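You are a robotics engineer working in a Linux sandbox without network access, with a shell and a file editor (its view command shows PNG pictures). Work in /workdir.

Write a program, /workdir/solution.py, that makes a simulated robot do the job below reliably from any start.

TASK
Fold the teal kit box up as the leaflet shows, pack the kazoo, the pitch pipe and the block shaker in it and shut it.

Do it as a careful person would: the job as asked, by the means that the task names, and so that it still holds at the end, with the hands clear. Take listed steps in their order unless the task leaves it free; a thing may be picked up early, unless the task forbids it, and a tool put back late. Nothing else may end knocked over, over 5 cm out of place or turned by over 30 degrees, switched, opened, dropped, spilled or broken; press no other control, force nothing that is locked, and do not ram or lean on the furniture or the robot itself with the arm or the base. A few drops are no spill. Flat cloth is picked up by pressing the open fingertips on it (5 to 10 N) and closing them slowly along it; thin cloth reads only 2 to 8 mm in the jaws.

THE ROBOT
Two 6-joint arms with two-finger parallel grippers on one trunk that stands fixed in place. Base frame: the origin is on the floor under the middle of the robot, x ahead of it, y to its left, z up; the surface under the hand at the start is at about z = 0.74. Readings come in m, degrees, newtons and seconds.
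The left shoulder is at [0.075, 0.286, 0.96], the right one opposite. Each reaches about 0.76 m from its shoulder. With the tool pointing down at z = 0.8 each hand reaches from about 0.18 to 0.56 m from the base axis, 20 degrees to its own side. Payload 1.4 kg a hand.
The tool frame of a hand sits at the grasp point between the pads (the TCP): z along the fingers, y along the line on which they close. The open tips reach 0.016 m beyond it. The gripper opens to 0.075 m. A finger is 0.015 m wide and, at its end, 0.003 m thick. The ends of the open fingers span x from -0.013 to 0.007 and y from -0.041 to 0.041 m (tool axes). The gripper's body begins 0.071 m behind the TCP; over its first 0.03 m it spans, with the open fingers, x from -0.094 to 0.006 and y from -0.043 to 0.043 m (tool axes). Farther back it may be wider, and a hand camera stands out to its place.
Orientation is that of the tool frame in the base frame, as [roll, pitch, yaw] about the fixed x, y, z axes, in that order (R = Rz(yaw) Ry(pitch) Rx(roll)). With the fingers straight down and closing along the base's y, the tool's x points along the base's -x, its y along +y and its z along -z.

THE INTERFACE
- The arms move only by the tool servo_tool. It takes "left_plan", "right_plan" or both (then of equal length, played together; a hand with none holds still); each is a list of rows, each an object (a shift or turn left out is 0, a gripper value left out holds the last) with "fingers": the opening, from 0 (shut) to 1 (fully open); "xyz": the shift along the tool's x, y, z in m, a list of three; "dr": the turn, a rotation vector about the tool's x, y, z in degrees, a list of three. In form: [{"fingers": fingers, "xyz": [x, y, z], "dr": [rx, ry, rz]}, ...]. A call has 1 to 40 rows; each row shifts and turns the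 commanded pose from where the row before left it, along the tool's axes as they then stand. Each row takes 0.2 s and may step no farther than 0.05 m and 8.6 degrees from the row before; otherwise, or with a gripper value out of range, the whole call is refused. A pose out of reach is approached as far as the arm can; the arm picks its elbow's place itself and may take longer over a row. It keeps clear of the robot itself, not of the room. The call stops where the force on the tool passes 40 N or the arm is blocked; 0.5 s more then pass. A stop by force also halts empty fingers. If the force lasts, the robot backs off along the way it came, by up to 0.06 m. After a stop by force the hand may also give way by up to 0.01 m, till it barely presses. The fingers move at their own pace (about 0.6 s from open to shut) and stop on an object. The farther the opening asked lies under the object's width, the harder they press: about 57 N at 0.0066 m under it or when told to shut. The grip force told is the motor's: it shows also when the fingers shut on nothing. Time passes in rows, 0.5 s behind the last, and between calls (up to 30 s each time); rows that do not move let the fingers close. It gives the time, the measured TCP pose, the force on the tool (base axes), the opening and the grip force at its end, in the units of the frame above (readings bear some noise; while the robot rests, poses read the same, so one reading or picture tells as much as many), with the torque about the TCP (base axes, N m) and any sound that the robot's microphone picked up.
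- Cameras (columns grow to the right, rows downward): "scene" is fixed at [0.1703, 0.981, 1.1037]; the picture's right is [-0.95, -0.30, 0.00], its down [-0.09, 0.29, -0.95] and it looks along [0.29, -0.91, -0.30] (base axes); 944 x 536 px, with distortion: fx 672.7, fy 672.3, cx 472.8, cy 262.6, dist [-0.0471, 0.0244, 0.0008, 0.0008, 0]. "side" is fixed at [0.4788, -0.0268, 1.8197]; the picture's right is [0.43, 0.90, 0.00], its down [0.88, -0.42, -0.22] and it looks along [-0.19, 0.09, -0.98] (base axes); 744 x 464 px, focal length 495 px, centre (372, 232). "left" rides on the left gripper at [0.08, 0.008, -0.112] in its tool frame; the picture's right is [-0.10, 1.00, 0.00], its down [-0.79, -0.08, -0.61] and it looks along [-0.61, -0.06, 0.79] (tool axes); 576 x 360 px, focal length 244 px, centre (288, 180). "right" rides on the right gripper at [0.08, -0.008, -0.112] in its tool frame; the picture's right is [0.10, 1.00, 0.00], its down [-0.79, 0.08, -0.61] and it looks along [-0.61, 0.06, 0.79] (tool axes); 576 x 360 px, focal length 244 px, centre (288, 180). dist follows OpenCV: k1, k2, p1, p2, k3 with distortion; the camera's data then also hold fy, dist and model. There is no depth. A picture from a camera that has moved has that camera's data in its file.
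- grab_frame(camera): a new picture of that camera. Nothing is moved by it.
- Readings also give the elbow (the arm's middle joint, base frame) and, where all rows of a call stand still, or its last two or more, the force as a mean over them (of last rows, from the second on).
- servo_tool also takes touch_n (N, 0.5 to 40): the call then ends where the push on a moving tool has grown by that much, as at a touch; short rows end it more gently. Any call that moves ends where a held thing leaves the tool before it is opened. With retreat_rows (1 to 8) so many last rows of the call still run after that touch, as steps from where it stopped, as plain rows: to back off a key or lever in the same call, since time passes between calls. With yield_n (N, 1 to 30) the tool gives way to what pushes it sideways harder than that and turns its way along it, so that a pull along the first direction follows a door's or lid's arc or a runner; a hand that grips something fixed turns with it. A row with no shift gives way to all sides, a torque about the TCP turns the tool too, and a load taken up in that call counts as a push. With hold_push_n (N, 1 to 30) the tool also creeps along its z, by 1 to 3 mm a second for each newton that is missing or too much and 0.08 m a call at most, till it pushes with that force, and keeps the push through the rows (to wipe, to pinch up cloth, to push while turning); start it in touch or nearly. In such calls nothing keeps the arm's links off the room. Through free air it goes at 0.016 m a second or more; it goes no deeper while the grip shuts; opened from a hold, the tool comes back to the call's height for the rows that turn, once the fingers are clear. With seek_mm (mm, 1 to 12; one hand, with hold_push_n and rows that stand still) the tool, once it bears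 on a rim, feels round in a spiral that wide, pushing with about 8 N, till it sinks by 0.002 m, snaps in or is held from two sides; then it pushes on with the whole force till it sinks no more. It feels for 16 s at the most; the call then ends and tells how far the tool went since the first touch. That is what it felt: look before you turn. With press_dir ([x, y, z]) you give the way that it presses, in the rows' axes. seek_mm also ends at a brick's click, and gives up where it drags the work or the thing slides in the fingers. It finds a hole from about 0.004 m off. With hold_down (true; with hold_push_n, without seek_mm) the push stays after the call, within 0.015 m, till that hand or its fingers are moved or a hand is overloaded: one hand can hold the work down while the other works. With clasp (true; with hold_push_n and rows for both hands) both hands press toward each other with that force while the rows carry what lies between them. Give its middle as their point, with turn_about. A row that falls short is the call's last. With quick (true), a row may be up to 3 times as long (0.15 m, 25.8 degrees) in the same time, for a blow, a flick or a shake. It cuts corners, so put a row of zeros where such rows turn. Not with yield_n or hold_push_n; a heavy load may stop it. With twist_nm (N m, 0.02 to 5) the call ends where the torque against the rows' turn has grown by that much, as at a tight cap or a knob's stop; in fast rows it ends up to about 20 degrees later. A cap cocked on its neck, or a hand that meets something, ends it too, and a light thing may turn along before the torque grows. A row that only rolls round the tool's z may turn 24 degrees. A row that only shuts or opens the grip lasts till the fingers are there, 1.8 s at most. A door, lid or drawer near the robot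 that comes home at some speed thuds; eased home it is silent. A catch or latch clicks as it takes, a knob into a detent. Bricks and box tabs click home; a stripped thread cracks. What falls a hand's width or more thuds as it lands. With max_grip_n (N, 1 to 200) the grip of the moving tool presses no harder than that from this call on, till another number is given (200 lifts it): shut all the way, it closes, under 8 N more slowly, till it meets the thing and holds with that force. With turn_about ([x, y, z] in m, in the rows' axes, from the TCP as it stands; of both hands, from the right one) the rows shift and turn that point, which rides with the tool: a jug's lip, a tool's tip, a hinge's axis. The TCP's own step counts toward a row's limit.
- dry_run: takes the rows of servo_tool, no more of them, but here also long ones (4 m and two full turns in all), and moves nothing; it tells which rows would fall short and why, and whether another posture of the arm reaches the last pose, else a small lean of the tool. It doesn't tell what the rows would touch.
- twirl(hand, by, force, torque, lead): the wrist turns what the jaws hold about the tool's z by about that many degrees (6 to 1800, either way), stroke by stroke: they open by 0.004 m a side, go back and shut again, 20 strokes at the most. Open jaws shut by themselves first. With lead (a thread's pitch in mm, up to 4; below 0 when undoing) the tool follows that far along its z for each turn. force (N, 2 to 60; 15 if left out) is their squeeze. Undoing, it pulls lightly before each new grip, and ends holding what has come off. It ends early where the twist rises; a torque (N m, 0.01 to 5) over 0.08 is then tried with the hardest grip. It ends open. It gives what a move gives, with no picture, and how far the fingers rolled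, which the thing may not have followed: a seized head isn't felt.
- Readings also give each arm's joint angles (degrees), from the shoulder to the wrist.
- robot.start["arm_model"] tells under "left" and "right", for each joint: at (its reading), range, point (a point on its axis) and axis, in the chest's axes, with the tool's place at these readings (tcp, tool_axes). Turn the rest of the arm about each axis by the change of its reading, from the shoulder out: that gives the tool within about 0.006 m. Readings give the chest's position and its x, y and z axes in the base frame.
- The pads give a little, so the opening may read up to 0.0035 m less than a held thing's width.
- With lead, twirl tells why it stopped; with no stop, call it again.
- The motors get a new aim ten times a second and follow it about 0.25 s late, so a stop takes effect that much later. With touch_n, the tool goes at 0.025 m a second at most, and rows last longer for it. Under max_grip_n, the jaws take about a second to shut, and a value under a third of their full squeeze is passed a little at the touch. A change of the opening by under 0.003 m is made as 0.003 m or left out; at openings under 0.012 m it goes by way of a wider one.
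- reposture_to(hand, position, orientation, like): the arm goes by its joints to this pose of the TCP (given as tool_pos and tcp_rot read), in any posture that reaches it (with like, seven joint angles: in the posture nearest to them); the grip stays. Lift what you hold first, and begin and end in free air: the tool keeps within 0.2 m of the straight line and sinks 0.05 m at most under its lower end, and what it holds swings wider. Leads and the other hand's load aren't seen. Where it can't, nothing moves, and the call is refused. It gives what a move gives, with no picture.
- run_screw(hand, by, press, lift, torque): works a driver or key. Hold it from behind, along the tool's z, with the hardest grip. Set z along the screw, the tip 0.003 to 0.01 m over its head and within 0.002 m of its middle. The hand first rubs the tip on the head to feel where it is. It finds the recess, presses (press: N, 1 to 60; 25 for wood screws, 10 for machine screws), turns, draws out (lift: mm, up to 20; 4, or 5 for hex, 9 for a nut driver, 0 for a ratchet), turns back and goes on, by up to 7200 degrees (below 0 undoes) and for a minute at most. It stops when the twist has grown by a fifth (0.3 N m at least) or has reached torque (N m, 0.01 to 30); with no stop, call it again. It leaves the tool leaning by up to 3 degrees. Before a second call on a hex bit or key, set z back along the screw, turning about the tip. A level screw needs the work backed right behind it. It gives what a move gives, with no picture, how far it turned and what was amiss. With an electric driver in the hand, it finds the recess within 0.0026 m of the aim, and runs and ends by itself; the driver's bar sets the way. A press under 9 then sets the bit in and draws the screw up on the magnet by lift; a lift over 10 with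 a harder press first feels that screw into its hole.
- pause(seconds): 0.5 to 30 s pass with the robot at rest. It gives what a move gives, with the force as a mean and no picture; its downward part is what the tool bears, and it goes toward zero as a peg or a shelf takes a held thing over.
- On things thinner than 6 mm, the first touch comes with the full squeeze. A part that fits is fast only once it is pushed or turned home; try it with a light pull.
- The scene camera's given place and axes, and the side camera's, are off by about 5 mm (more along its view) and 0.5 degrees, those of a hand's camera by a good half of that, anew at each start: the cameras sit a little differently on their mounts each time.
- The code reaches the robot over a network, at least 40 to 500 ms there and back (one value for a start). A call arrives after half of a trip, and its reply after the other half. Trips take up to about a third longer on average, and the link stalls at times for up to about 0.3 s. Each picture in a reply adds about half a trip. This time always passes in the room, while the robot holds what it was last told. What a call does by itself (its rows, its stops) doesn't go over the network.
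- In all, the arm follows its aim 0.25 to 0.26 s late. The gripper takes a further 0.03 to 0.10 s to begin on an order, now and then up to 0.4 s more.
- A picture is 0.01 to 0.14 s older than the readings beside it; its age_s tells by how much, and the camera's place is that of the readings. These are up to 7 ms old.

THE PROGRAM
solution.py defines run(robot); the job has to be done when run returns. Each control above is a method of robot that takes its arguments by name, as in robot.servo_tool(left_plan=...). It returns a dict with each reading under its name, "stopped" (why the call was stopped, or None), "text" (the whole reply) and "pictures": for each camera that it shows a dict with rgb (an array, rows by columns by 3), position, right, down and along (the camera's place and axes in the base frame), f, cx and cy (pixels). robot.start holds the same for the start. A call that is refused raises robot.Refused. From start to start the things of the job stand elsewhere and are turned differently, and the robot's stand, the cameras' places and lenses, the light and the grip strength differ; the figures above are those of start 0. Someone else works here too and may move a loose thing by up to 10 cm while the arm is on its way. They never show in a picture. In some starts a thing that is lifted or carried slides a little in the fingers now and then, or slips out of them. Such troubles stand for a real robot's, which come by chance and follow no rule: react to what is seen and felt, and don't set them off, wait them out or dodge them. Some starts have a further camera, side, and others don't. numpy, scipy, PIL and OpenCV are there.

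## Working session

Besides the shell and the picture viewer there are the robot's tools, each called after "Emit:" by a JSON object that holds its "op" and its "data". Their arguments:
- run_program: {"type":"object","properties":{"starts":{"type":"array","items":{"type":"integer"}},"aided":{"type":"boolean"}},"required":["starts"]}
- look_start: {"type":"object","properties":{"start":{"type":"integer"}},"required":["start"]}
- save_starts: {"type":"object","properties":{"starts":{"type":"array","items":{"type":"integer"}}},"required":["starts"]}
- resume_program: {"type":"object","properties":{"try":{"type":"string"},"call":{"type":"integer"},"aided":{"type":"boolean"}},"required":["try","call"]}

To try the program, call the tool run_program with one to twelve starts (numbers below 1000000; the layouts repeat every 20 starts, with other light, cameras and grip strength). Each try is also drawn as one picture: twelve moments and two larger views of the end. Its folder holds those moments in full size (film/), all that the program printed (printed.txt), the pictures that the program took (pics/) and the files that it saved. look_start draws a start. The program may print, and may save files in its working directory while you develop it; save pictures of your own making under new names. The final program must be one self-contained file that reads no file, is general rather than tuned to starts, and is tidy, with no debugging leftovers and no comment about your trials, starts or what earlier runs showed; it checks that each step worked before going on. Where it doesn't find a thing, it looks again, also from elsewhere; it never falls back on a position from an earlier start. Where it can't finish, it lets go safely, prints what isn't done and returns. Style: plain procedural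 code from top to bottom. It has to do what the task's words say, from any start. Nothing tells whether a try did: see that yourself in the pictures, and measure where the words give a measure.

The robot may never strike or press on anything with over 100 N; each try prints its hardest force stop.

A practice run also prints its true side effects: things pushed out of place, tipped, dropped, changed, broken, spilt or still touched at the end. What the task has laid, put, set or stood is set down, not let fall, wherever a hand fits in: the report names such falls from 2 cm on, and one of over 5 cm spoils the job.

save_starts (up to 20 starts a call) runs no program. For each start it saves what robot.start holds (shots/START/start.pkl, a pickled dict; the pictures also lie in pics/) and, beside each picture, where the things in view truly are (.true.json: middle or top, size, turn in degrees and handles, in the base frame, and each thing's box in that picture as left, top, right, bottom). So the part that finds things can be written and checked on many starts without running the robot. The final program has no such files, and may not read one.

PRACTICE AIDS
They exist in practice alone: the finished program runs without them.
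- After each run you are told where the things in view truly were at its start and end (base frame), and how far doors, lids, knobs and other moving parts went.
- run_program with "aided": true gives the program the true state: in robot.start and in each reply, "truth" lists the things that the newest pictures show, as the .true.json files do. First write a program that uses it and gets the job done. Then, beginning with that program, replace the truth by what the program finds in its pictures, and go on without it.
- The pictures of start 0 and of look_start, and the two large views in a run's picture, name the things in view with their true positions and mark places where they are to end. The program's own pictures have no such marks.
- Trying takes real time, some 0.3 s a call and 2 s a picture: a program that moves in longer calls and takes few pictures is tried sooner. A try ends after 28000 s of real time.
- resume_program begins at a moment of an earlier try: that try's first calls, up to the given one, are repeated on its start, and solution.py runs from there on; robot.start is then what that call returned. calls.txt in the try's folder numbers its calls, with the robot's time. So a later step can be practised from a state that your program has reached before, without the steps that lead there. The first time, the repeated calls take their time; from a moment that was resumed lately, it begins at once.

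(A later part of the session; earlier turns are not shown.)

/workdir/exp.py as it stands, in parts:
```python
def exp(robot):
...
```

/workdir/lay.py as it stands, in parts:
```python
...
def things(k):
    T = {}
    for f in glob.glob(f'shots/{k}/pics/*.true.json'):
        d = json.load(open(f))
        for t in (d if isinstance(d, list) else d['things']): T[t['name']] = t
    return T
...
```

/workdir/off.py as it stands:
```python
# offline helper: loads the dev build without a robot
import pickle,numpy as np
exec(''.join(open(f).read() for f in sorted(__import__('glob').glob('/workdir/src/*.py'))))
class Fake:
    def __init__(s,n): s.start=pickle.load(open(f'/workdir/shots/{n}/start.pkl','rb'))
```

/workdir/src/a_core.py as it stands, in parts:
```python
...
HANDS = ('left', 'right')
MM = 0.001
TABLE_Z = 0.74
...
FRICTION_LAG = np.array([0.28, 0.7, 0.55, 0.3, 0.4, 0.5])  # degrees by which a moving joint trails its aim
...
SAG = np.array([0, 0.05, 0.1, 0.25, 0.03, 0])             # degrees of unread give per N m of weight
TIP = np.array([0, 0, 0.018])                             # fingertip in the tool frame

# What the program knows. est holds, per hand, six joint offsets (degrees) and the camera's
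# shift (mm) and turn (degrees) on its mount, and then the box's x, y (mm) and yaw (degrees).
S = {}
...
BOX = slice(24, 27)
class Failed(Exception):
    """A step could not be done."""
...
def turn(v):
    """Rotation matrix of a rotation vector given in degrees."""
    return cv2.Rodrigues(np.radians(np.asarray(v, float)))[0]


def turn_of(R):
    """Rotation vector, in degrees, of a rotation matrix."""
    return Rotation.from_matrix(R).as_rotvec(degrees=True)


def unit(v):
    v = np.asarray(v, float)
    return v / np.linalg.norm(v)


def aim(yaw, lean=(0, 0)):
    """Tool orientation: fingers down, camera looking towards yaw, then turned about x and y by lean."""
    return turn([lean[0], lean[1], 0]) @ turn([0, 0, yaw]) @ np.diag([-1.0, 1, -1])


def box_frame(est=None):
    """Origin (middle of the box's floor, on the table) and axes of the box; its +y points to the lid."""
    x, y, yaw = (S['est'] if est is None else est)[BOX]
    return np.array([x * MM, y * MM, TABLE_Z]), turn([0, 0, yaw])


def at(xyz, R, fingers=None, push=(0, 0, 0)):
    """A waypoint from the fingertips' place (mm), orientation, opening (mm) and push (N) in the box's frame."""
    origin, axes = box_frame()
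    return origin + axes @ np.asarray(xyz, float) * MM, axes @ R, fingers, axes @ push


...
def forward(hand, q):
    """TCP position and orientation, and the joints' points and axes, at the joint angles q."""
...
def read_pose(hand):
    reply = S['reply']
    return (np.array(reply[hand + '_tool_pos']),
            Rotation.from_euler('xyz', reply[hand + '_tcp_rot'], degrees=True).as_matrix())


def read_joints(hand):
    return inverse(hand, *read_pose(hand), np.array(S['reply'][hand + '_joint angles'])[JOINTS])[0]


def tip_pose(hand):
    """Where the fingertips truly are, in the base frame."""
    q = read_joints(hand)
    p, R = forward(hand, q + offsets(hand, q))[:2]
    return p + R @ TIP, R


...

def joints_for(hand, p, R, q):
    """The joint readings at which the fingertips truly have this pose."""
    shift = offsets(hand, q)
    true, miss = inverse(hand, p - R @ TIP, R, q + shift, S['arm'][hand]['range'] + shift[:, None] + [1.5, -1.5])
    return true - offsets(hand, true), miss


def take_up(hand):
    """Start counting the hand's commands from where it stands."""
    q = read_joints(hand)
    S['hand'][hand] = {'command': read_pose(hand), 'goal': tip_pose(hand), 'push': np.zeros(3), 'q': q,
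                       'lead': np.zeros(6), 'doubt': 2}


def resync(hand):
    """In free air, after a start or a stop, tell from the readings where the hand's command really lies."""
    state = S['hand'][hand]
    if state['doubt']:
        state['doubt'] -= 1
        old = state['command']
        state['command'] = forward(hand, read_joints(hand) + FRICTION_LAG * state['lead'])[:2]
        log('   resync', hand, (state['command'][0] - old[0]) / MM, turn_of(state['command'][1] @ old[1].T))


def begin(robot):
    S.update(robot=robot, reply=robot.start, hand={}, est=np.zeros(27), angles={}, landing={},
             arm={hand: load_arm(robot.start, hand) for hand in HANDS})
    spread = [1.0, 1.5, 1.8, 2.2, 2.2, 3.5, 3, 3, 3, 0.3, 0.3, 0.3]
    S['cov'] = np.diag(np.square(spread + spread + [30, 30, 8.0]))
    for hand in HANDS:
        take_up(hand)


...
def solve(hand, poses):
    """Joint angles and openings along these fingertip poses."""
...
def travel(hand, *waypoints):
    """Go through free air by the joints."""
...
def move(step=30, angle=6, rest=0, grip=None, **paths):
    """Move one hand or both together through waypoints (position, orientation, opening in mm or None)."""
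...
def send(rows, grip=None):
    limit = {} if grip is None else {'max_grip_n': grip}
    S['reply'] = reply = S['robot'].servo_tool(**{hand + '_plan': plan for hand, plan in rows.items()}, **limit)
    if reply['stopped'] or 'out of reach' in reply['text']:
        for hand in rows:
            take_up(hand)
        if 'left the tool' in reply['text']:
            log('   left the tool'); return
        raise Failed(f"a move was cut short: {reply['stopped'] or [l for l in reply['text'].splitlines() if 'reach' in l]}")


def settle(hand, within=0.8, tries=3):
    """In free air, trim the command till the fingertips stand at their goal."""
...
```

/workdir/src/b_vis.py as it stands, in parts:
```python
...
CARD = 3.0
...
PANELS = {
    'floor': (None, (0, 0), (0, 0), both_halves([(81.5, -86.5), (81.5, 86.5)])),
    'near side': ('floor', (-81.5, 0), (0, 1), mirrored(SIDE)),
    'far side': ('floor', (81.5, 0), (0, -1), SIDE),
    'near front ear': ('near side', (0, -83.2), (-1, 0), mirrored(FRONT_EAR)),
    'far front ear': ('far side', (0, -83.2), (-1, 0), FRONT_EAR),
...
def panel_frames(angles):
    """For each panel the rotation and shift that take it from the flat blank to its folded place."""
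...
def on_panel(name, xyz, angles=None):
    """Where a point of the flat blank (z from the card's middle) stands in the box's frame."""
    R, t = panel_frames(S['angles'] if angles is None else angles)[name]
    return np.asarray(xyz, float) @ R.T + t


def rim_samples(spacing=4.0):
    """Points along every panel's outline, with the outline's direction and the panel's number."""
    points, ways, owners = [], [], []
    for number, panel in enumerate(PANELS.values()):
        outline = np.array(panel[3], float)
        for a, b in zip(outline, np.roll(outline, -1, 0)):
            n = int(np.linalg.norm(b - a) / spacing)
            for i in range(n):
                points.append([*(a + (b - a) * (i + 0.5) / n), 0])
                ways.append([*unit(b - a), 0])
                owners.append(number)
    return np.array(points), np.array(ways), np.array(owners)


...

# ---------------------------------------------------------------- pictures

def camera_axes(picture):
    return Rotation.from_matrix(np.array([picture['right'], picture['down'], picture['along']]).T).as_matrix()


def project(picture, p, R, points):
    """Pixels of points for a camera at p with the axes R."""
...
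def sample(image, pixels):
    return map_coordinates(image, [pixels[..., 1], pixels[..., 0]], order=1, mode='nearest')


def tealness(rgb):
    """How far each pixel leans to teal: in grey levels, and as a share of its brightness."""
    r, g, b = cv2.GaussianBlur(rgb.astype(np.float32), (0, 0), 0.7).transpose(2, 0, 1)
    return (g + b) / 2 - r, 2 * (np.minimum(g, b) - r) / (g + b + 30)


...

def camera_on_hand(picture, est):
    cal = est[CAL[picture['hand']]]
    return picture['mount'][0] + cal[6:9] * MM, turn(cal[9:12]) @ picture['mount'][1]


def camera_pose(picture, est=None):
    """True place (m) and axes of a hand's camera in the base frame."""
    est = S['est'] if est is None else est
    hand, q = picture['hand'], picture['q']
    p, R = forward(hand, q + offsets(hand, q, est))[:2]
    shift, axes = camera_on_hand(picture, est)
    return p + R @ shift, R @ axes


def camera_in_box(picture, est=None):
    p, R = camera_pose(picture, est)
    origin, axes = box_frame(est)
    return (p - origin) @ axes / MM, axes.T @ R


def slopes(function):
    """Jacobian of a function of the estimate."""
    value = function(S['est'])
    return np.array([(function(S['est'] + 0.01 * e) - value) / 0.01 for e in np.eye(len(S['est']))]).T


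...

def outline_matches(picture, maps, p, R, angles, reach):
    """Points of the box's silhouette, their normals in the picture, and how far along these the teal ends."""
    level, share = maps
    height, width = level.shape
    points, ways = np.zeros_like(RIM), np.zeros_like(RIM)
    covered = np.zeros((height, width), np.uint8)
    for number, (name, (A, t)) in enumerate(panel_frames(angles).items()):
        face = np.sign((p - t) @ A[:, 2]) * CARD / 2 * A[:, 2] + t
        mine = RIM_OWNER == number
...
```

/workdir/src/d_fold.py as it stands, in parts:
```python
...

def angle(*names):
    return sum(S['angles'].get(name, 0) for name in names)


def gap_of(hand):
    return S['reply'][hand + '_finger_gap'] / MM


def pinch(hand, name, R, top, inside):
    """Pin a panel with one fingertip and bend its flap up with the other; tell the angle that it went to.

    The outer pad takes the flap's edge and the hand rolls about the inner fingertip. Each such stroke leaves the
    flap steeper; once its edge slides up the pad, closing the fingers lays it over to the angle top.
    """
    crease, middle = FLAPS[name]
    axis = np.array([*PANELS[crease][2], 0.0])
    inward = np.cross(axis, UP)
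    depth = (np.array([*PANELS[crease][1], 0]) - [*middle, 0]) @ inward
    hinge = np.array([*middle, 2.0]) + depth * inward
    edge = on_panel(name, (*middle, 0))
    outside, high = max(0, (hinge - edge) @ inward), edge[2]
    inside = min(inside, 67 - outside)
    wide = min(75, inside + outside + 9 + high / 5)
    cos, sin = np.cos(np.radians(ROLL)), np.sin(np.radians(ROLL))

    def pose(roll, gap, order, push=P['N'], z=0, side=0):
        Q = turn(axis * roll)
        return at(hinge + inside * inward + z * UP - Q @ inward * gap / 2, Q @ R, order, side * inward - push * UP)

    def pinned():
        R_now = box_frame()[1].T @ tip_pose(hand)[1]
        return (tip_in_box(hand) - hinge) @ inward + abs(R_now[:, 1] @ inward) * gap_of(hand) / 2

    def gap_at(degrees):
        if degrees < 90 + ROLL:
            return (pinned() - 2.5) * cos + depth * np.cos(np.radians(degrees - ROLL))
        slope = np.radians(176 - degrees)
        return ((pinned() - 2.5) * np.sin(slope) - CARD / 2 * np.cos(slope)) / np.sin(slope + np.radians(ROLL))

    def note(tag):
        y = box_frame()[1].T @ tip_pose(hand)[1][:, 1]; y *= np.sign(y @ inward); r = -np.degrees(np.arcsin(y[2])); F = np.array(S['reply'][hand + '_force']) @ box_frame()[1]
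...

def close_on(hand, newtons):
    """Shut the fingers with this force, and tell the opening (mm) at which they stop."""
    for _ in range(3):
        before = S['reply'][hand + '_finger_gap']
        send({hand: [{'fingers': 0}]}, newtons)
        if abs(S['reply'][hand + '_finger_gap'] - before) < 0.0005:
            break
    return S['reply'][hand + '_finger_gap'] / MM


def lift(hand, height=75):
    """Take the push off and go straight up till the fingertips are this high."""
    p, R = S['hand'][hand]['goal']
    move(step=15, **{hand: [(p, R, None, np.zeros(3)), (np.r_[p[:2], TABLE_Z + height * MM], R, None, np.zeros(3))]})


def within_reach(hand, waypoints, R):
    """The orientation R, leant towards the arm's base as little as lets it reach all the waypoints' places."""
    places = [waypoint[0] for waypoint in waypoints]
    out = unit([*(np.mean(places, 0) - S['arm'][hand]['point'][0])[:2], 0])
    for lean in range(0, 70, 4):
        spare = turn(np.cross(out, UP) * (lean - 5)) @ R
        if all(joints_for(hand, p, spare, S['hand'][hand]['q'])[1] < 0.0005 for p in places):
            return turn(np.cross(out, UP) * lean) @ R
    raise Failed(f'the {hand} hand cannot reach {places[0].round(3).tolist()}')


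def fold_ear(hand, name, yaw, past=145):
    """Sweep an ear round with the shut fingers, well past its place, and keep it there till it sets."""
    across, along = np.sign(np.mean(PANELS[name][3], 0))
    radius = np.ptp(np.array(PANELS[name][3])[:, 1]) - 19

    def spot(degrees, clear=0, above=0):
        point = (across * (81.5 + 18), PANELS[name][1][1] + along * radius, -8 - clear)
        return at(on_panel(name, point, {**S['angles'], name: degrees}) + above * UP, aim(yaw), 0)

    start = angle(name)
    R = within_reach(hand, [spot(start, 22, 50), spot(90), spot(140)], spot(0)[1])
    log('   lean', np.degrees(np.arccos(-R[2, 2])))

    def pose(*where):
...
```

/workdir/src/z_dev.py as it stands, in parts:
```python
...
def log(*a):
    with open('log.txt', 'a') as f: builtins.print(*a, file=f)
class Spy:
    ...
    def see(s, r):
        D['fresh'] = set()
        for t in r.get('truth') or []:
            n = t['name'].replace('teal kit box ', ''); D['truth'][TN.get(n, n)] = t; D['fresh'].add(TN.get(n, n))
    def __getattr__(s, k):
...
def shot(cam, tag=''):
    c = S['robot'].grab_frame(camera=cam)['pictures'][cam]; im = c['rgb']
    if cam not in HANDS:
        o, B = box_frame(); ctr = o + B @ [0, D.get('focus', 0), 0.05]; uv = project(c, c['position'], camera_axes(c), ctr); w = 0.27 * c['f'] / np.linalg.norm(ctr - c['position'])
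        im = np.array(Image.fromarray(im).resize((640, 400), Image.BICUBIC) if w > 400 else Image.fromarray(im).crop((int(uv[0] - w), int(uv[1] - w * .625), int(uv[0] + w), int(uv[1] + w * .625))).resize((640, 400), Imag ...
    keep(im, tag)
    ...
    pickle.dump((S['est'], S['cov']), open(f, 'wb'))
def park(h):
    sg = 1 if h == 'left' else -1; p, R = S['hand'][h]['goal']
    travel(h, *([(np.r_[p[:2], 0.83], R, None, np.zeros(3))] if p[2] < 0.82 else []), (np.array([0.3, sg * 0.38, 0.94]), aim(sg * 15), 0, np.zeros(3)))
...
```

```bash
cd /workdir && cp -r src my/src_v5 && python3 - <<'EOF'
import re
a=open('src/a_core.py').read()
a=a.replace("""TIP = np.array([0, 0, 0.018])                             # fingertip in the tool frame
""","""TIP = np.array([0, 0, 0.018])                             # fingertip in the tool frame
UP = np.array([0, 0, 1.0])
NO_PUSH = np.zeros(3)
""")
a=a.replace("""        old = state['command']
        state['command'] = forward(hand, read_joints(hand) + FRICTION_LAG * state['lead'])[:2]
        log('   resync', hand, (state['command'][0] - old[0]) / MM, turn_of(state['command'][1] @ old[1].T))
""","""        state['command'] = forward(hand, read_joints(hand) + FRICTION_LAG * state['lead'])[:2]
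""")
a=a.replace("angles={}, landing={},","angles={}, landing={}, clicks=0,")
a=a.replace("'goal': tip_pose(hand), 'push': np.zeros(3)","'goal': tip_pose(hand), 'push': NO_PUSH")
a=a.replace("""    if reply['stopped'] or 'out of reach' in reply['text']:
        for hand in rows:
            take_up(hand)
        if 'left the tool' in reply['text']:
            log('   left the tool'); return
        raise Failed(f"a move was cut short: {reply['stopped'] or [l for l in reply['text'].splitlines() if 'reach' in l]}")
""","""    S['clicks'] += sum(line.count('click') for line in reply['text'].splitlines() if 'heard' in line)
    if reply['stopped'] or 'out of reach' in reply['text']:
        for hand in rows:
            take_up(hand)
        raise Failed(f"a move was cut short: {reply['stopped'] or 'out of reach'}")


def wait(seconds):
    S['reply'] = S['robot'].pause(seconds=seconds)
""")
a=a.replace("""def joints_for(hand""","""def gap_of(hand):
    return S['reply'][hand + '_finger_gap'] / MM


def joints_for(hand""")
a+='''

def close_on(hand, newtons):
    """Shut the fingers with this force, and tell the opening (mm) at which they stop."""
    for _ in range(3):
        before = gap_of(hand)
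        send({hand: [{'fingers': 0}]}, newtons)
        if abs(gap_of(hand) - before) < 0.5:
            break
    return gap_of(hand)


def outward(hand, p):
    """The level direction from the arm's base to a place."""
    return unit([*(p - S['arm'][hand]['point'][0])[:2], 0])


def reaches(hand, p, R):
    """Whether the arm takes this pose with room to spare, neither stretched nor cramped."""
    wrist = p - 0.2 * R[:, 2] - S['arm'][hand]['point'][0]
    return (np.linalg.norm(wrist[:2]) > 0.22
            and joints_for(hand, p + 0.012 * outward(hand, p), R, S['hand'][hand]['q'])[1] < 0.0005)


def leant(hand, places, R):
    """The orientation R, leant to or from the arm's base as little as lets it reach all these places."""
    across = np.cross(outward(hand, np.mean(places, 0)), UP)
    for lean in sorted(range(-28, 70, 4), key=abs):
        if all(reaches(hand, p, turn(across * lean) @ R) for p in places):
            return turn(across * lean) @ R
    raise Failed(f'the {hand} hand cannot reach {places[0].round(3).tolist()}')


def tipped(hand, waypoints):
    """The least turn, about the line on which the fingers close, that brings these waypoints within reach."""
    for degrees in (0, -5, 5, -10, 10, -15, 15, -20, 20, -25, -30):
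        if all(reaches(hand, p, R @ turn([0, degrees, 0])) for p, R, *_ in waypoints):
            return turn([0, degrees, 0])
    raise Failed(f'the {hand} hand cannot reach {waypoints[0][0].round(3).tolist()}')


def lift(hand, height=75, fingers=None):
    """Take the push off and go straight up till the fingertips are at least this high."""
    p, R = S['hand'][hand]['goal']
    above = np.r_[p[:2], max(p[2], TABLE_Z + height * MM)]
    move(step=15, grip=200, **{hand: [(p, R, fingers, NO_PUSH), (above, leant(hand, [above], R), fingers, NO_PUSH)]})


def park(hand):
    """Take a hand up and out to its own side."""
    side = 1 if hand == 'left' else -1
    p = S['hand'][hand]['goal'][0]
    if p[2] < TABLE_Z + 0.07:
        lift(hand, 90)
    travel(hand, (np.array([0.3, side * 0.42, 0.99]), aim(side * 15), 0, NO_PUSH))


def hold_down(hand, xyz, R, newtons=13):
    """Press the shut fingertips on a spot of the box, and leave them there."""
    places = [at(np.add(xyz, (0, 0, z)), R)[0] for z in (75, 10, 0)]
    R = leant(hand, places, at(xyz, R)[1])
    travel(hand, (places[0], R, 0, NO_PUSH))
    move(step=15, **{hand: [(places[1], R, 0, NO_PUSH)]})
    settle(hand, within=1.5)
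    move(step=3, **{hand: [(places[2], R, 0, NO_PUSH), (places[2], R, 0, -newtons * UP)]})
'''
open('src/a_core.py','w').write(a)

b=open('src/b_vis.py').read()
head=b[:b.index('def rim_samples')]
mid=b[b.index('# ---------------------------------------------------------------- pictures'):b.index('def tealness')]
mount=b[b.index('def camera_on_hand'):b.index('def outline_matches')]
new=head+'''def angle(*names):
    return sum(S['angles'].get(name, 0) for name in names)


def hangs_on(panel, crease):
    return panel is not None and (panel == crease or hangs_on(PANELS[panel][0], crease))


def rim_samples(spacing=4.0):
    """Points along every panel's outline, with the outline's direction and the panel's number."""
    points, ways, owners = [], [], []
    for number, panel in enumerate(PANELS.values()):
        outline = np.array(panel[3], float)
        for a, b in zip(outline, np.roll(outline, -1, 0)):
            n = int(np.linalg.norm(b - a) / spacing)
            for i in range(n):
                points.append([*(a + (b - a) * (i + 0.5) / n), 0])
                ways.append([*unit(b - a), 0])
                owners.append(number)
    return np.array(points), np.array(ways), np.array(owners)


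def blank_raster():
    """The number of the panel at each quarter millimetre of the flat blank, and -1 beside it."""
    raster = np.full((2200, 1120), -1, np.int8)
    for number, panel in enumerate(PANELS.values()):
        cv2.fillPoly(raster, [np.round((panel[3] - RASTER_CORNER) * 64 - 8).astype(np.int32)], number, shift=4)
    return raster


RASTER_CORNER = np.array([-140, -200])
RASTER = blank_raster()
RIM, RIM_WAY, RIM_OWNER = rim_samples()


def cast(p, rays, frames, names=PANELS, behind=None):
    """How far rays from p go till they meet these panels, and whether they meet a teal face or a cut edge."""
    def panel_at(xy):
        column, row = np.clip((xy - RASTER_CORNER) * 4, 0, np.array(RASTER.shape[::-1]) - 1).astype(int).T
        return RASTER[row, column]

    depth, teal = behind or (np.full(len(rays), 1e6), np.zeros(len(rays), bool))
    for number, name in enumerate(PANELS):
        if name in names:
            A, t = frames[name]
            start, ways = (p - t) @ A, rays @ A
            near, far = [(np.sign(start[2]) * face * CARD / 2 - start[2]) / (ways[:, 2] + 1e-12) for face in (1, -1)]
            first, last = [panel_at(start[:2] + s[:, None] * ways[:, :2]) for s in (near, far)]
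            distance = np.where(first == number, near, far)
            hit = ((first == number) | (last == number)) & (distance > 0) & (distance < depth)
            depth, teal = np.where(hit, distance, depth), np.where(hit, first >= 0, teal)
    return depth, teal


'''+mid+'''def rays_through(picture, R, pixels):
    """Directions, of depth 1, through pixels of a hand's camera."""
    xy = (pixels - [picture['cx'] - 0.5, picture['cy'] - 0.5]) / picture['f']
    return np.c_[xy, np.ones(len(xy))] @ R.T


def beside_gripper(picture, gap):
    """1 for the pixels of a hand's camera that its own gripper does not cover."""
    half = gap / 2
    finger = np.array([(7, half, 16), (7, half + 3, 16), (-13, half, 16), (7, half + 23, -47),
                       (7, half + 25, -70), (-60, half, -60)])
    body = np.array([(x, y, z) for x in (-60, 7) for y in (-46, 46) for z in (-64, -90)])
    covered = np.zeros(picture['rgb'].shape[:2], np.uint8)
    for part in (finger, finger * [1, -1, 1], body):
        corners = project(picture, *camera_on_hand(picture, S['est']), part * MM)
        cv2.fillConvexPoly(covered, cv2.convexHull(corners.astype(np.int32)), 1)
    return 1 - cv2.dilate(covered, np.ones((13, 13), np.uint8)).astype(np.float32)


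def prepared(picture, hand=None):
    """A picture with its colour layers; a hand's also with the joint readings and the camera's nominal mount."""
    picture = dict(picture, hand=hand, usable=np.ones(picture['rgb'].shape[:2], np.float32))
    if hand:
        p, R = read_pose(hand)
        picture.update(q=read_joints(hand), gap=gap_of(hand),
                       mount=(R.T @ (picture['position'] - p), R.T @ camera_axes(picture)))
        picture['usable'] = beside_gripper(picture, picture['gap'])
    r, g, b = cv2.GaussianBlur(picture['rgb'].astype(np.float32), (0, 0), 0.7).transpose(2, 0, 1)
    share = 2 * (np.minimum(g, b) - r) / (g + b + 30)
    picture.update(level=(g + b) / 2 - r, share=share, green=g,
                   teal=np.clip((share - 0.17) / 0.12, -1, 1) * np.clip(np.maximum(r, g) / 20, 0, 1) * picture['usable'])
    return picture


def grab(hand):
    return prepared(S['robot'].grab_frame(camera=hand)['pictures'][hand], hand)


'''+mount.replace('''    """True place (m) and axes of a hand's camera in the base frame."""
''','''    """True place (m) and axes of a camera in the base frame."""
    if not picture['hand']:
        return np.array(picture['position']), camera_axes(picture)
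''')+'''def edge_matches(picture, p, R, angles, reach, ignore):
    """Points where the model's teal ends, their normals in the picture, and how far along these it truly ends.

    Also tells the points' panels, and how many points were looked for.
    """
    frames = panel_frames(angles)
    A, t = (np.array(part)[RIM_OWNER] for part in zip(*frames.values()))
    facing = np.sign(((p - t) * A[:, :, 2]).sum(1, keepdims=True))
    middle, way = np.einsum('nij,nj->ni', A, RIM) + t, np.einsum('nij,nj->ni', A, RIM_WAY) * facing
    points = np.r_[middle + facing * A[:, :, 2] * CARD / 2, middle - facing * A[:, :, 2] * CARD / 2]
    owners, pixels = np.tile(RIM_OWNER, 2), project(picture, p, R, points)
    along = project(picture, p, R, points + 0.1 * np.r_[way, -way]) - pixels
    normals = np.c_[-along[:, 1], along[:, 0]] / (np.linalg.norm(along, axis=1, keepdims=True) + 1e-12)
    distance = (points - p) @ R[:, 2]
    keep = (pixels > 3).all(1) & (pixels < np.array(picture['teal'].shape[::-1]) - 4).all(1) & (distance > 20)
    keep &= (sample(picture['usable'], pixels) > 0.9) & ~ignore[owners]
    points, owners, pixels, normals, distance = (part[keep] for part in (points, owners, pixels, normals, distance))
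    (depth_in, teal_in), (depth_out, teal_out), (_, teal_far) = (
        cast(p, rays_through(picture, R, pixels + k * normals), frames) for k in (-1.2, 1.2, 7 if reach > 8 else 1.8))
    keep = teal_in & ~teal_out & ~teal_far & (np.minimum(abs(depth_in - distance), abs(depth_out - distance)) < 8)
    points, owners, pixels, normals = (part[keep] for part in (points, owners, pixels, normals))

    steps = np.arange(-reach - 3, reach + 3.01, 0.5)
    lines = pixels[:, None] + steps[None, :, None] * normals[:, None]
    level, share, green, usable = (sample(picture[layer], lines) for layer in ('level', 'share', 'green', 'usable'))
    drop = level[:, 4:-8] - level[:, 8:-4]
    beyond = share[:, 12:] if reach > 8 else np.minimum(share[:, 9:-3], share[:, 12:])
    score = drop / (green[:, :-12] + 40) * ((share[:, :-12] > 0.25) & (beyond < 0.17) & (usable[:, 12:] > 0.5))
    score *= np.exp(-0.5 * (steps[6:-6] / reach) ** 2)
    rows, best = np.arange(len(score)), np.clip(score.argmax(1), 1, score.shape[1] - 2)
    a, b, c = drop[rows, best - 1], drop[rows, best], drop[rows, best + 1]
    shifts = steps[6:-6][best] + 0.5 * np.clip(0.5 * (a - c) / np.minimum(a - 2 * b + c, -1e-3), -1, 1)
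    found = score[rows, best] > 0.08
    return points[found], normals[found], shifts[found], owners[found], len(points)


def best_angle(picture, p, R, angles, crease):
    """The angle of a crease at which the model's teal covers the picture's best."""
    rows, columns = 2 * np.array(np.nonzero(picture['teal'][::2, ::2]))
    rays, evidence = rays_through(picture, R, np.c_[columns, rows]), picture['teal'][rows, columns]
    moving = [name for name in PANELS if hangs_on(name, crease)]
    fixed = cast(p, rays, panel_frames(angles), set(PANELS) - set(moving))
    return max(range(0, 115, 3), key=lambda a: evidence @ cast(p, rays, panel_frames({**angles, crease: a}), moving, fixed)[1])


def fit_box(picture, creases=()):
    """Fit the box's edges in a hand's picture; correct the estimate and these creases' angles, and tell if it fits."""
    p0, R0 = camera_in_box(picture)

    def view(est):
        p, R = camera_in_box(picture, est)
        return np.r_[p, turn_of(R @ R0.T)]

    H = slopes(view)
    view_cov = H @ S['cov'] @ H.T + np.diag(np.square([1.2, 1.2, 0.8, 0.2, 0.2, 0.2]))
    prior = np.eye(6 + len(creases)) / 6.0 ** 2
    prior[:6, :6] = np.linalg.inv(view_cov)
    moved_by = np.array([[hangs_on(name, crease) for name in PANELS] for crease in creases], bool).reshape(-1, len(PANELS))
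    x, start, unknown = np.zeros(len(prior)), dict(S['angles']), moved_by.any(0)
    for reach in (40, 30, 20, 12, 8, 5, 6, 4, 3, 3):
        p, R = p0 + x[:3], turn(x[3:6]) @ R0
        if reach == 6:
            for crease in creases:
                start[crease] = best_angle(picture, p, R, start, crease)
            unknown[:] = False
        angles = {**start, **{crease: start.get(crease, 0) + d for crease, d in zip(creases, x[6:])}}
        points, normals, shifts, owners, sought = edge_matches(picture, p, R, angles, reach, unknown)
        if len(points) < 12:
            return False
        motions = [-np.tile(e, (len(points), 1)) for e in np.eye(3)]
        motions += [-np.radians(np.cross(e, points - p)) for e in np.eye(3)]
        for crease, moves in zip(creases, moved_by):
            A, t = panel_frames(angles)[crease]
            hinge, axis = (A[:, :2] @ part for part in PANELS[crease][1:3])
            motions.append(np.radians(np.cross(axis, points - hinge - t)) * moves[owners, None])
        pixels = project(picture, p, R, points)
        J = np.array([((project(picture, p, R, points + 0.01 * m) - pixels) * normals).sum(1) / 0.01 for m in motions]).T
        scale, change = max(0.7, reach / 4), np.zeros(len(x))
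        for k in range(5):
            weights = (1 / (1 + ((shifts - J @ change) / scale) ** 2) ** 2 if k else np.full(len(J), 0.25)) / (2 * scale) ** 2
            information = J.T @ (J * weights[:, None]) + prior
            change = np.linalg.solve(information, J.T @ (weights * shifts) - prior @ x)
        x += change
    good = abs(shifts - J @ change) < 1.3
    S['fit'] = (p0 + x[:3], turn(x[3:6]) @ R0, {**start, **{crease: start[crease] + d for crease, d in zip(creases, x[6:])}}, good.sum(), len(J), sought, x, [int((good & moves[owners]).sum()) for moves in moved_by])  # DEV
    if good.sum() < max(40, 0.4 * sought) or any((good & moves[owners]).sum() < 5 for moves in moved_by):
        return False
    gain = S['cov'] @ H.T @ prior[:6, :6]
    S['est'] = S['est'] + gain @ x[:6]
    S['cov'] = S['cov'] - gain @ (view_cov - np.linalg.inv(information)[:6, :6]) @ gain.T
    S['angles'].update({crease: start[crease] + d for crease, d in zip(creases, x[6:])})
    return True


def box_may_have_moved(mm, degrees):
    S['cov'][BOX, BOX] += np.diag(np.square([mm, mm, degrees]))
'''
open('src/b_vis.py','w').write(new)
EOF
cat > src/c_find.py <<'EOF'


# ---------------------------------------------------------------- finding things

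# Length and width of each instrument, and the height at which its colour shows, in mm.
ITEMS = {'pitch pipe': (52, 52, 17), 'kazoo': (108, 22, 9), 'block shaker': (70, 34, 15)}


def from_above(picture, layer, centre, half, step, height):
    """A picture's layer redrawn on a level plane (mm), rows along x and columns along y; 0 where it isn't seen."""
    ticks = np.arange(-half, half + 1, step)
    x, y = np.meshgrid(centre[0] + ticks, centre[1] + ticks, indexing='ij')
    points = np.stack([x, y, np.full(x.shape, height)], -1) * MM + TABLE_Z * UP
    p, R = camera_pose(picture)
    pixels = project(picture, p, R, points).astype(np.float32)
    return cv2.remap(layer * picture['usable'], pixels, None, cv2.INTER_LINEAR) * ((points - p) @ R[:, 2] > 0.03)


def match_shape(pictures, layers, outlines, yaws, centre, half, step, height):
    """Score (1 at best), x, y and yaw at which a flat shape covers the layers' evidence and its surroundings don't."""
    total = sum(from_above(picture, layer, centre, half, step, height) for picture, layer in zip(pictures, layers))
    seen = sum(from_above(picture, 1, centre, half, step, height) for picture in pictures)
    evidence = (total / np.maximum(seen, 1)).astype(np.float32)
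    size = max(np.linalg.norm(outline, axis=1).max() for outline in outlines)
    band = int(np.ceil((8 + size / 20) / step))
    radius = int(size / step) + band + 2
    best = (-1, 0, 0, 0)
    for yaw in yaws:
        shape = np.zeros((2 * radius + 1, 2 * radius + 1), np.float32)
        for outline in outlines:
            corners = (outline @ turn([0, 0, yaw])[:2, :2].T)[:, ::-1] / step + radius
            cv2.fillPoly(shape, [np.round(corners * 16).astype(np.int32)], 1, shift=4)
        ring = cv2.dilate(shape, cv2.getStructuringElement(cv2.MORPH_ELLIPSE, (2 * band + 1, 2 * band + 1))) - shape
        scores = cv2.filter2D(evidence, -1, (shape / shape.sum() - ring / ring.sum()) / 2, borderType=cv2.BORDER_CONSTANT)
        row, column = np.unravel_index(scores.argmax(), scores.shape)
        best = max(best, (scores.max(), centre[0] - half + row * step, centre[1] - half + column * step, yaw))
    return best


def find_box(pictures):
    """Search the whole table for the box's outline; put the estimate there, and tell if it was found."""
    outlines = [on_panel(name, np.c_[panel[3], np.zeros(len(panel[3]))])[:, :2] for name, panel in PANELS.items()]
    score, *place = match_shape(pictures, [picture['teal'] for picture in pictures], outlines,
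                                range(-60, 61, 3), (400, 100), 600, 5, CARD)
    if score > 0.3:
        S['est'][BOX] = place
        box_may_have_moved(15, 4)
    return score > 0.3


def look(hand, waypoint, *creases):
    """Look at the box from a waypoint, or failing that from higher up; measure its place and these creases."""
    for shift in ((0, 0, 0), (-10, 25, 50), (-20, -25, 100)):
        p = waypoint[0] + np.array(shift) * MM
        travel(hand, (p, leant(hand, [p], waypoint[1]), 75, NO_PUSH))
        picture = grab(hand)
        box_may_have_moved(3, 1)
        known = S['est'].copy(), S['cov'].copy()
        if fit_box(picture, creases) or (find_box([picture]) and fit_box(picture, creases)):
            return picture
        S['est'], S['cov'] = known
    raise Failed('the box does not look as it should')


def hues(picture):
    """Logarithms of red over green and of green over blue, and the latter's value for the table's wood."""
    logs = np.log(cv2.GaussianBlur(picture['rgb'].astype(np.float32), (0, 0), 0.8) + 8)
    red, yellow = logs[..., 0] - logs[..., 1], logs[..., 1] - logs[..., 2]
    wood = (red > 0.03) & (red < 0.45) & (yellow > 0.18) & (yellow < 0.7)
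    return red, yellow, np.median(yellow[wood]) if wood.any() else 0.35


def item_evidence(picture, name):
    """From -1 to 1, how far each pixel has the colour of this instrument."""
    red, yellow, wood = hues(picture)
    margins = {'kazoo': np.minimum((yellow - 0.9) / 0.2, np.minimum(0.6 - red, red + 0.2) / 0.1),
               'block shaker': np.minimum((red - 0.5) / 0.1, (1.25 - red) / 0.1),
               'pitch pipe': np.minimum((0.6 * wood - yellow) / 0.06, (0.25 - abs(red)) / 0.08)}
    return np.clip(margins[name], -1, 1)


def spot_item(name, pictures, centre, half, step):
    """x, y (mm) and yaw of an instrument within half of centre, or None."""
    length, width, height = ITEMS[name]
    if name == 'pitch pipe':
        yaws, outline = [0], [(np.cos(a), np.sin(a)) for a in np.linspace(0, 2 * np.pi, 24)]
    else:
        yaws, outline = np.arange(0, 180, 3 * step), [(1, 1), (-1, 1), (-1, -1), (1, -1)]
    score, *place = match_shape(pictures, [item_evidence(picture, name) for picture in pictures],
                                [np.array(outline) * [length / 2, width / 2]], yaws, centre, half, step, height)
    return np.array(place, float) if score > 0.5 else None


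def look_down_on(hand, xy, yaw, height):
    """A picture that has a place of the table (mm) in the clear, above the fingers."""
    p = np.array([*xy, height]) * MM + TABLE_Z * UP
    p[0] = np.clip(p[0], 0.27, 0.5)
    travel(hand, (p, leant(hand, [p], aim(yaw)), 75, NO_PUSH))
    return grab(hand)


def survey(names, around):
    """Look over the table round a place (mm) from one side after another, till these instruments are found."""
    pictures, found = [], {}
    for shift, yaw in (((-60, 0), 0), ((0, -30), 75), ((70, 0), 10), ((0, 40), -55), ((-70, 130), 45), ((-70, -130), -20)):
        pictures.append(look_down_on('right', np.add(around, shift), yaw, 200))
        if len(pictures) > 1:
            found = {name: spot_item(name, pictures, (450, -100), 450, 3) for name in names}
            if all(place is not None for place in found.values()):
                break
    return {name: place for name, place in found.items() if place is not None}


def free_table_beyond(pictures):
    """How far from the robot (x, mm) the table is bare behind the blank, where the leaflet stands."""
    origin, axes = box_frame()
    blank = (origin / MM + RIM @ axes.T)[:, 0].max()
    centre, bare = (blank, origin[1] / MM), 0
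    for picture in pictures:
        red, yellow, wood = hues(picture)
        bare = np.maximum(bare, from_above(picture, ((yellow > 0.6 * wood) & (red > 0)).astype(np.float32), centre, 120, 2, 0))
    free = bare[65:].mean(1) > 0.7
    return blank + 10 + 2 * np.argmin(np.r_[free, False])
EOF
cat > /tmp/t.py <<'EOF'
exec(open('/workdir/off.py').read().replace("glob('/workdir/src/*.py')","glob('/workdir/src/[abcz]*.py')"))
import lay,time
for k in range(20):
    f=Fake(k); begin(f); T=lay.things(k); b=T['teal kit box']; tb=np.array([b['centre'][0]*1000,b['centre'][1]*1000,b['yaw']])
    pics={c:prepared(p,c if c in HANDS else None) for c,p in f.start['pictures'].items()}
    out=[]
    for use in (('scene','left','right'),('scene',),('left','right')):
        P=[pics[c] for c in use]; t=time.time()
        outlines = [on_panel(name, np.c_[panel[3], np.zeros(len(panel[3]))])[:, :2] for name, panel in PANELS.items()]
        r=match_shape(P,[p['teal'] for p in P],outlines,range(-60,61,3),(400,100),600,5,3); out.append(f"{r[0]:.2f} {(np.array(r[1:])-tb).round()}")
    its=[]
    for n in ITEMS:
        r=spot_item(n,[pics['right']],(450,-100),450,3); its.append(None if r is None else (r[:2]-np.array(T[n]['centre'][:2])*1000).round().tolist())
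    print(k,out,its)
EOF
sed -i 's/^def park(h):/def dev_park(h):/' src/z_dev.py; python3 /tmp/t.py
```

```text
0 ['0.76 [-15.  30.   0.]', '0.90 [-15.  15.   0.]', '0.65 [-15.  40.  -3.]'] [[-12.0, -15.0], None, [-21.0, -18.0]]
1 ['0.79 [ 3. -2.  0.]', '0.84 [-2. -7.  0.]', '0.65 [-2. 13. -3.]'] [[-11.0, 10.0], None, [-21.0, 9.0]]
2 ['0.87 [2. 7. 1.]', '0.93 [ 2. 12.  1.]', '0.82 [ 7. -8.  1.]'] [[10.0, 25.0], [3.0, 19.0], [-2.0, 17.0]]
3 ['0.71 [ -7. -45.  -1.]', '0.86 [ -2. -55.  -1.]', '0.57 [-22.  35.  -1.]'] [None, None, [-13.0, 2.0]]
4 ['0.86 [-11.   5.   0.]', '0.93 [-11.   5.   0.]', '0.69 [-11.  -5.  -3.]'] [None, [-2.0, -4.0], [-1.0, 18.0]]
5 ['0.80 [ 15. -12.   1.]', '0.89 [ 15. -12.   1.]', '0.51 [ 5.  8. -5.]'] [None, [-7.0, 4.0], [7.0, -7.0]]
6 ['0.79 [-2.  2.  0.]', '0.95 [-7.  2.  0.]', '0.65 [13. -3. -3.]'] [[-5.0, 5.0], [-1.0, -4.0], [-16.0, 1.0]]
7 ['0.82 [-1. -9.  0.]', '0.90 [ 4. -9.  0.]', '0.59 [-16.   1.   3.]'] [[-13.0, 12.0], [-5.0, 1.0], None]
8 ['0.85 [2. 6. 0.]', '0.93 [ 7. 16.  0.]', '0.79 [ 2. -4.  0.]'] [[-2.0, 9.0], [-3.0, 1.0], [-12.0, 12.0]]
9 ['0.78 [-7. -3.  2.]', '0.93 [ 3. 12. -1.]', '0.80 [-17. -13.   2.]'] [[-28.0, -1.0], None, [-9.0, -5.0]]
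10 ['0.88 [ 6. -1. -2.]', '0.92 [16. -6.  1.]', '0.76 [ 6.  4. -2.]'] [None, [-9.0, 8.0], None]
11 ['0.79 [ -1. -10.   0.]', '0.83 [ -1. -10.   0.]', '0.70 [-6. -5. -3.]'] [[-23.0, 11.0], None, [-26.0, 1.0]]
12 ['0.88 [0. 0. 0.]', '0.93 [0. 5. 0.]', '0.69 [  5. -15.   0.]'] [[-1.0, -10.0], None, None]
13 ['0.89 [0. 7. 0.]', '0.93 [0. 7. 0.]', '0.71 [5. 7. 0.]'] [[-6.0, 3.0], [1.0, 9.0], [-10.0, 10.0]]
14 ['0.78 [ -5. -18.  -1.]', '0.92 [  0. -23.  -1.]', '0.80 [-15.  -3.   2.]'] [None, None, None]
15 ['0.82 [-1. -2. -2.]', '0.86 [ 4.  3. -2.]', '0.72 [ -1. -12.  -2.]'] [None, [-8.0, -5.0], None]
16 ['0.91 [-7. 11.  0.]', '0.95 [-7. 11.  0.]', '0.62 [-2. -9.  0.]'] [[481.0, 10.0], None, [-5.0, -7.0]]
17 ['0.90 [ -5. -14.  -2.]', '0.90 [  0. -14.   1.]', '0.66 [ -5. -14.  -2.]'] [[-9.0, -13.0], [-13.0, -13.0], [-10.0, -15.0]]
18 ['0.83 [ -1. -16.   0.]', '0.92 [  4. -11.   0.]', '0.68 [-11. -26.   6.]'] [[-16.0, -4.0], [-9.0, -4.0], [-10.0, -7.0]]
19 ['0.84 [-6. 19. -2.]', '0.92 [-6.  9. -2.]', '0.78 [-21.  24.  -8.]'] [[-44.0, -21.0], [-23.0, -5.0], [-19.0, -25.0]]
```

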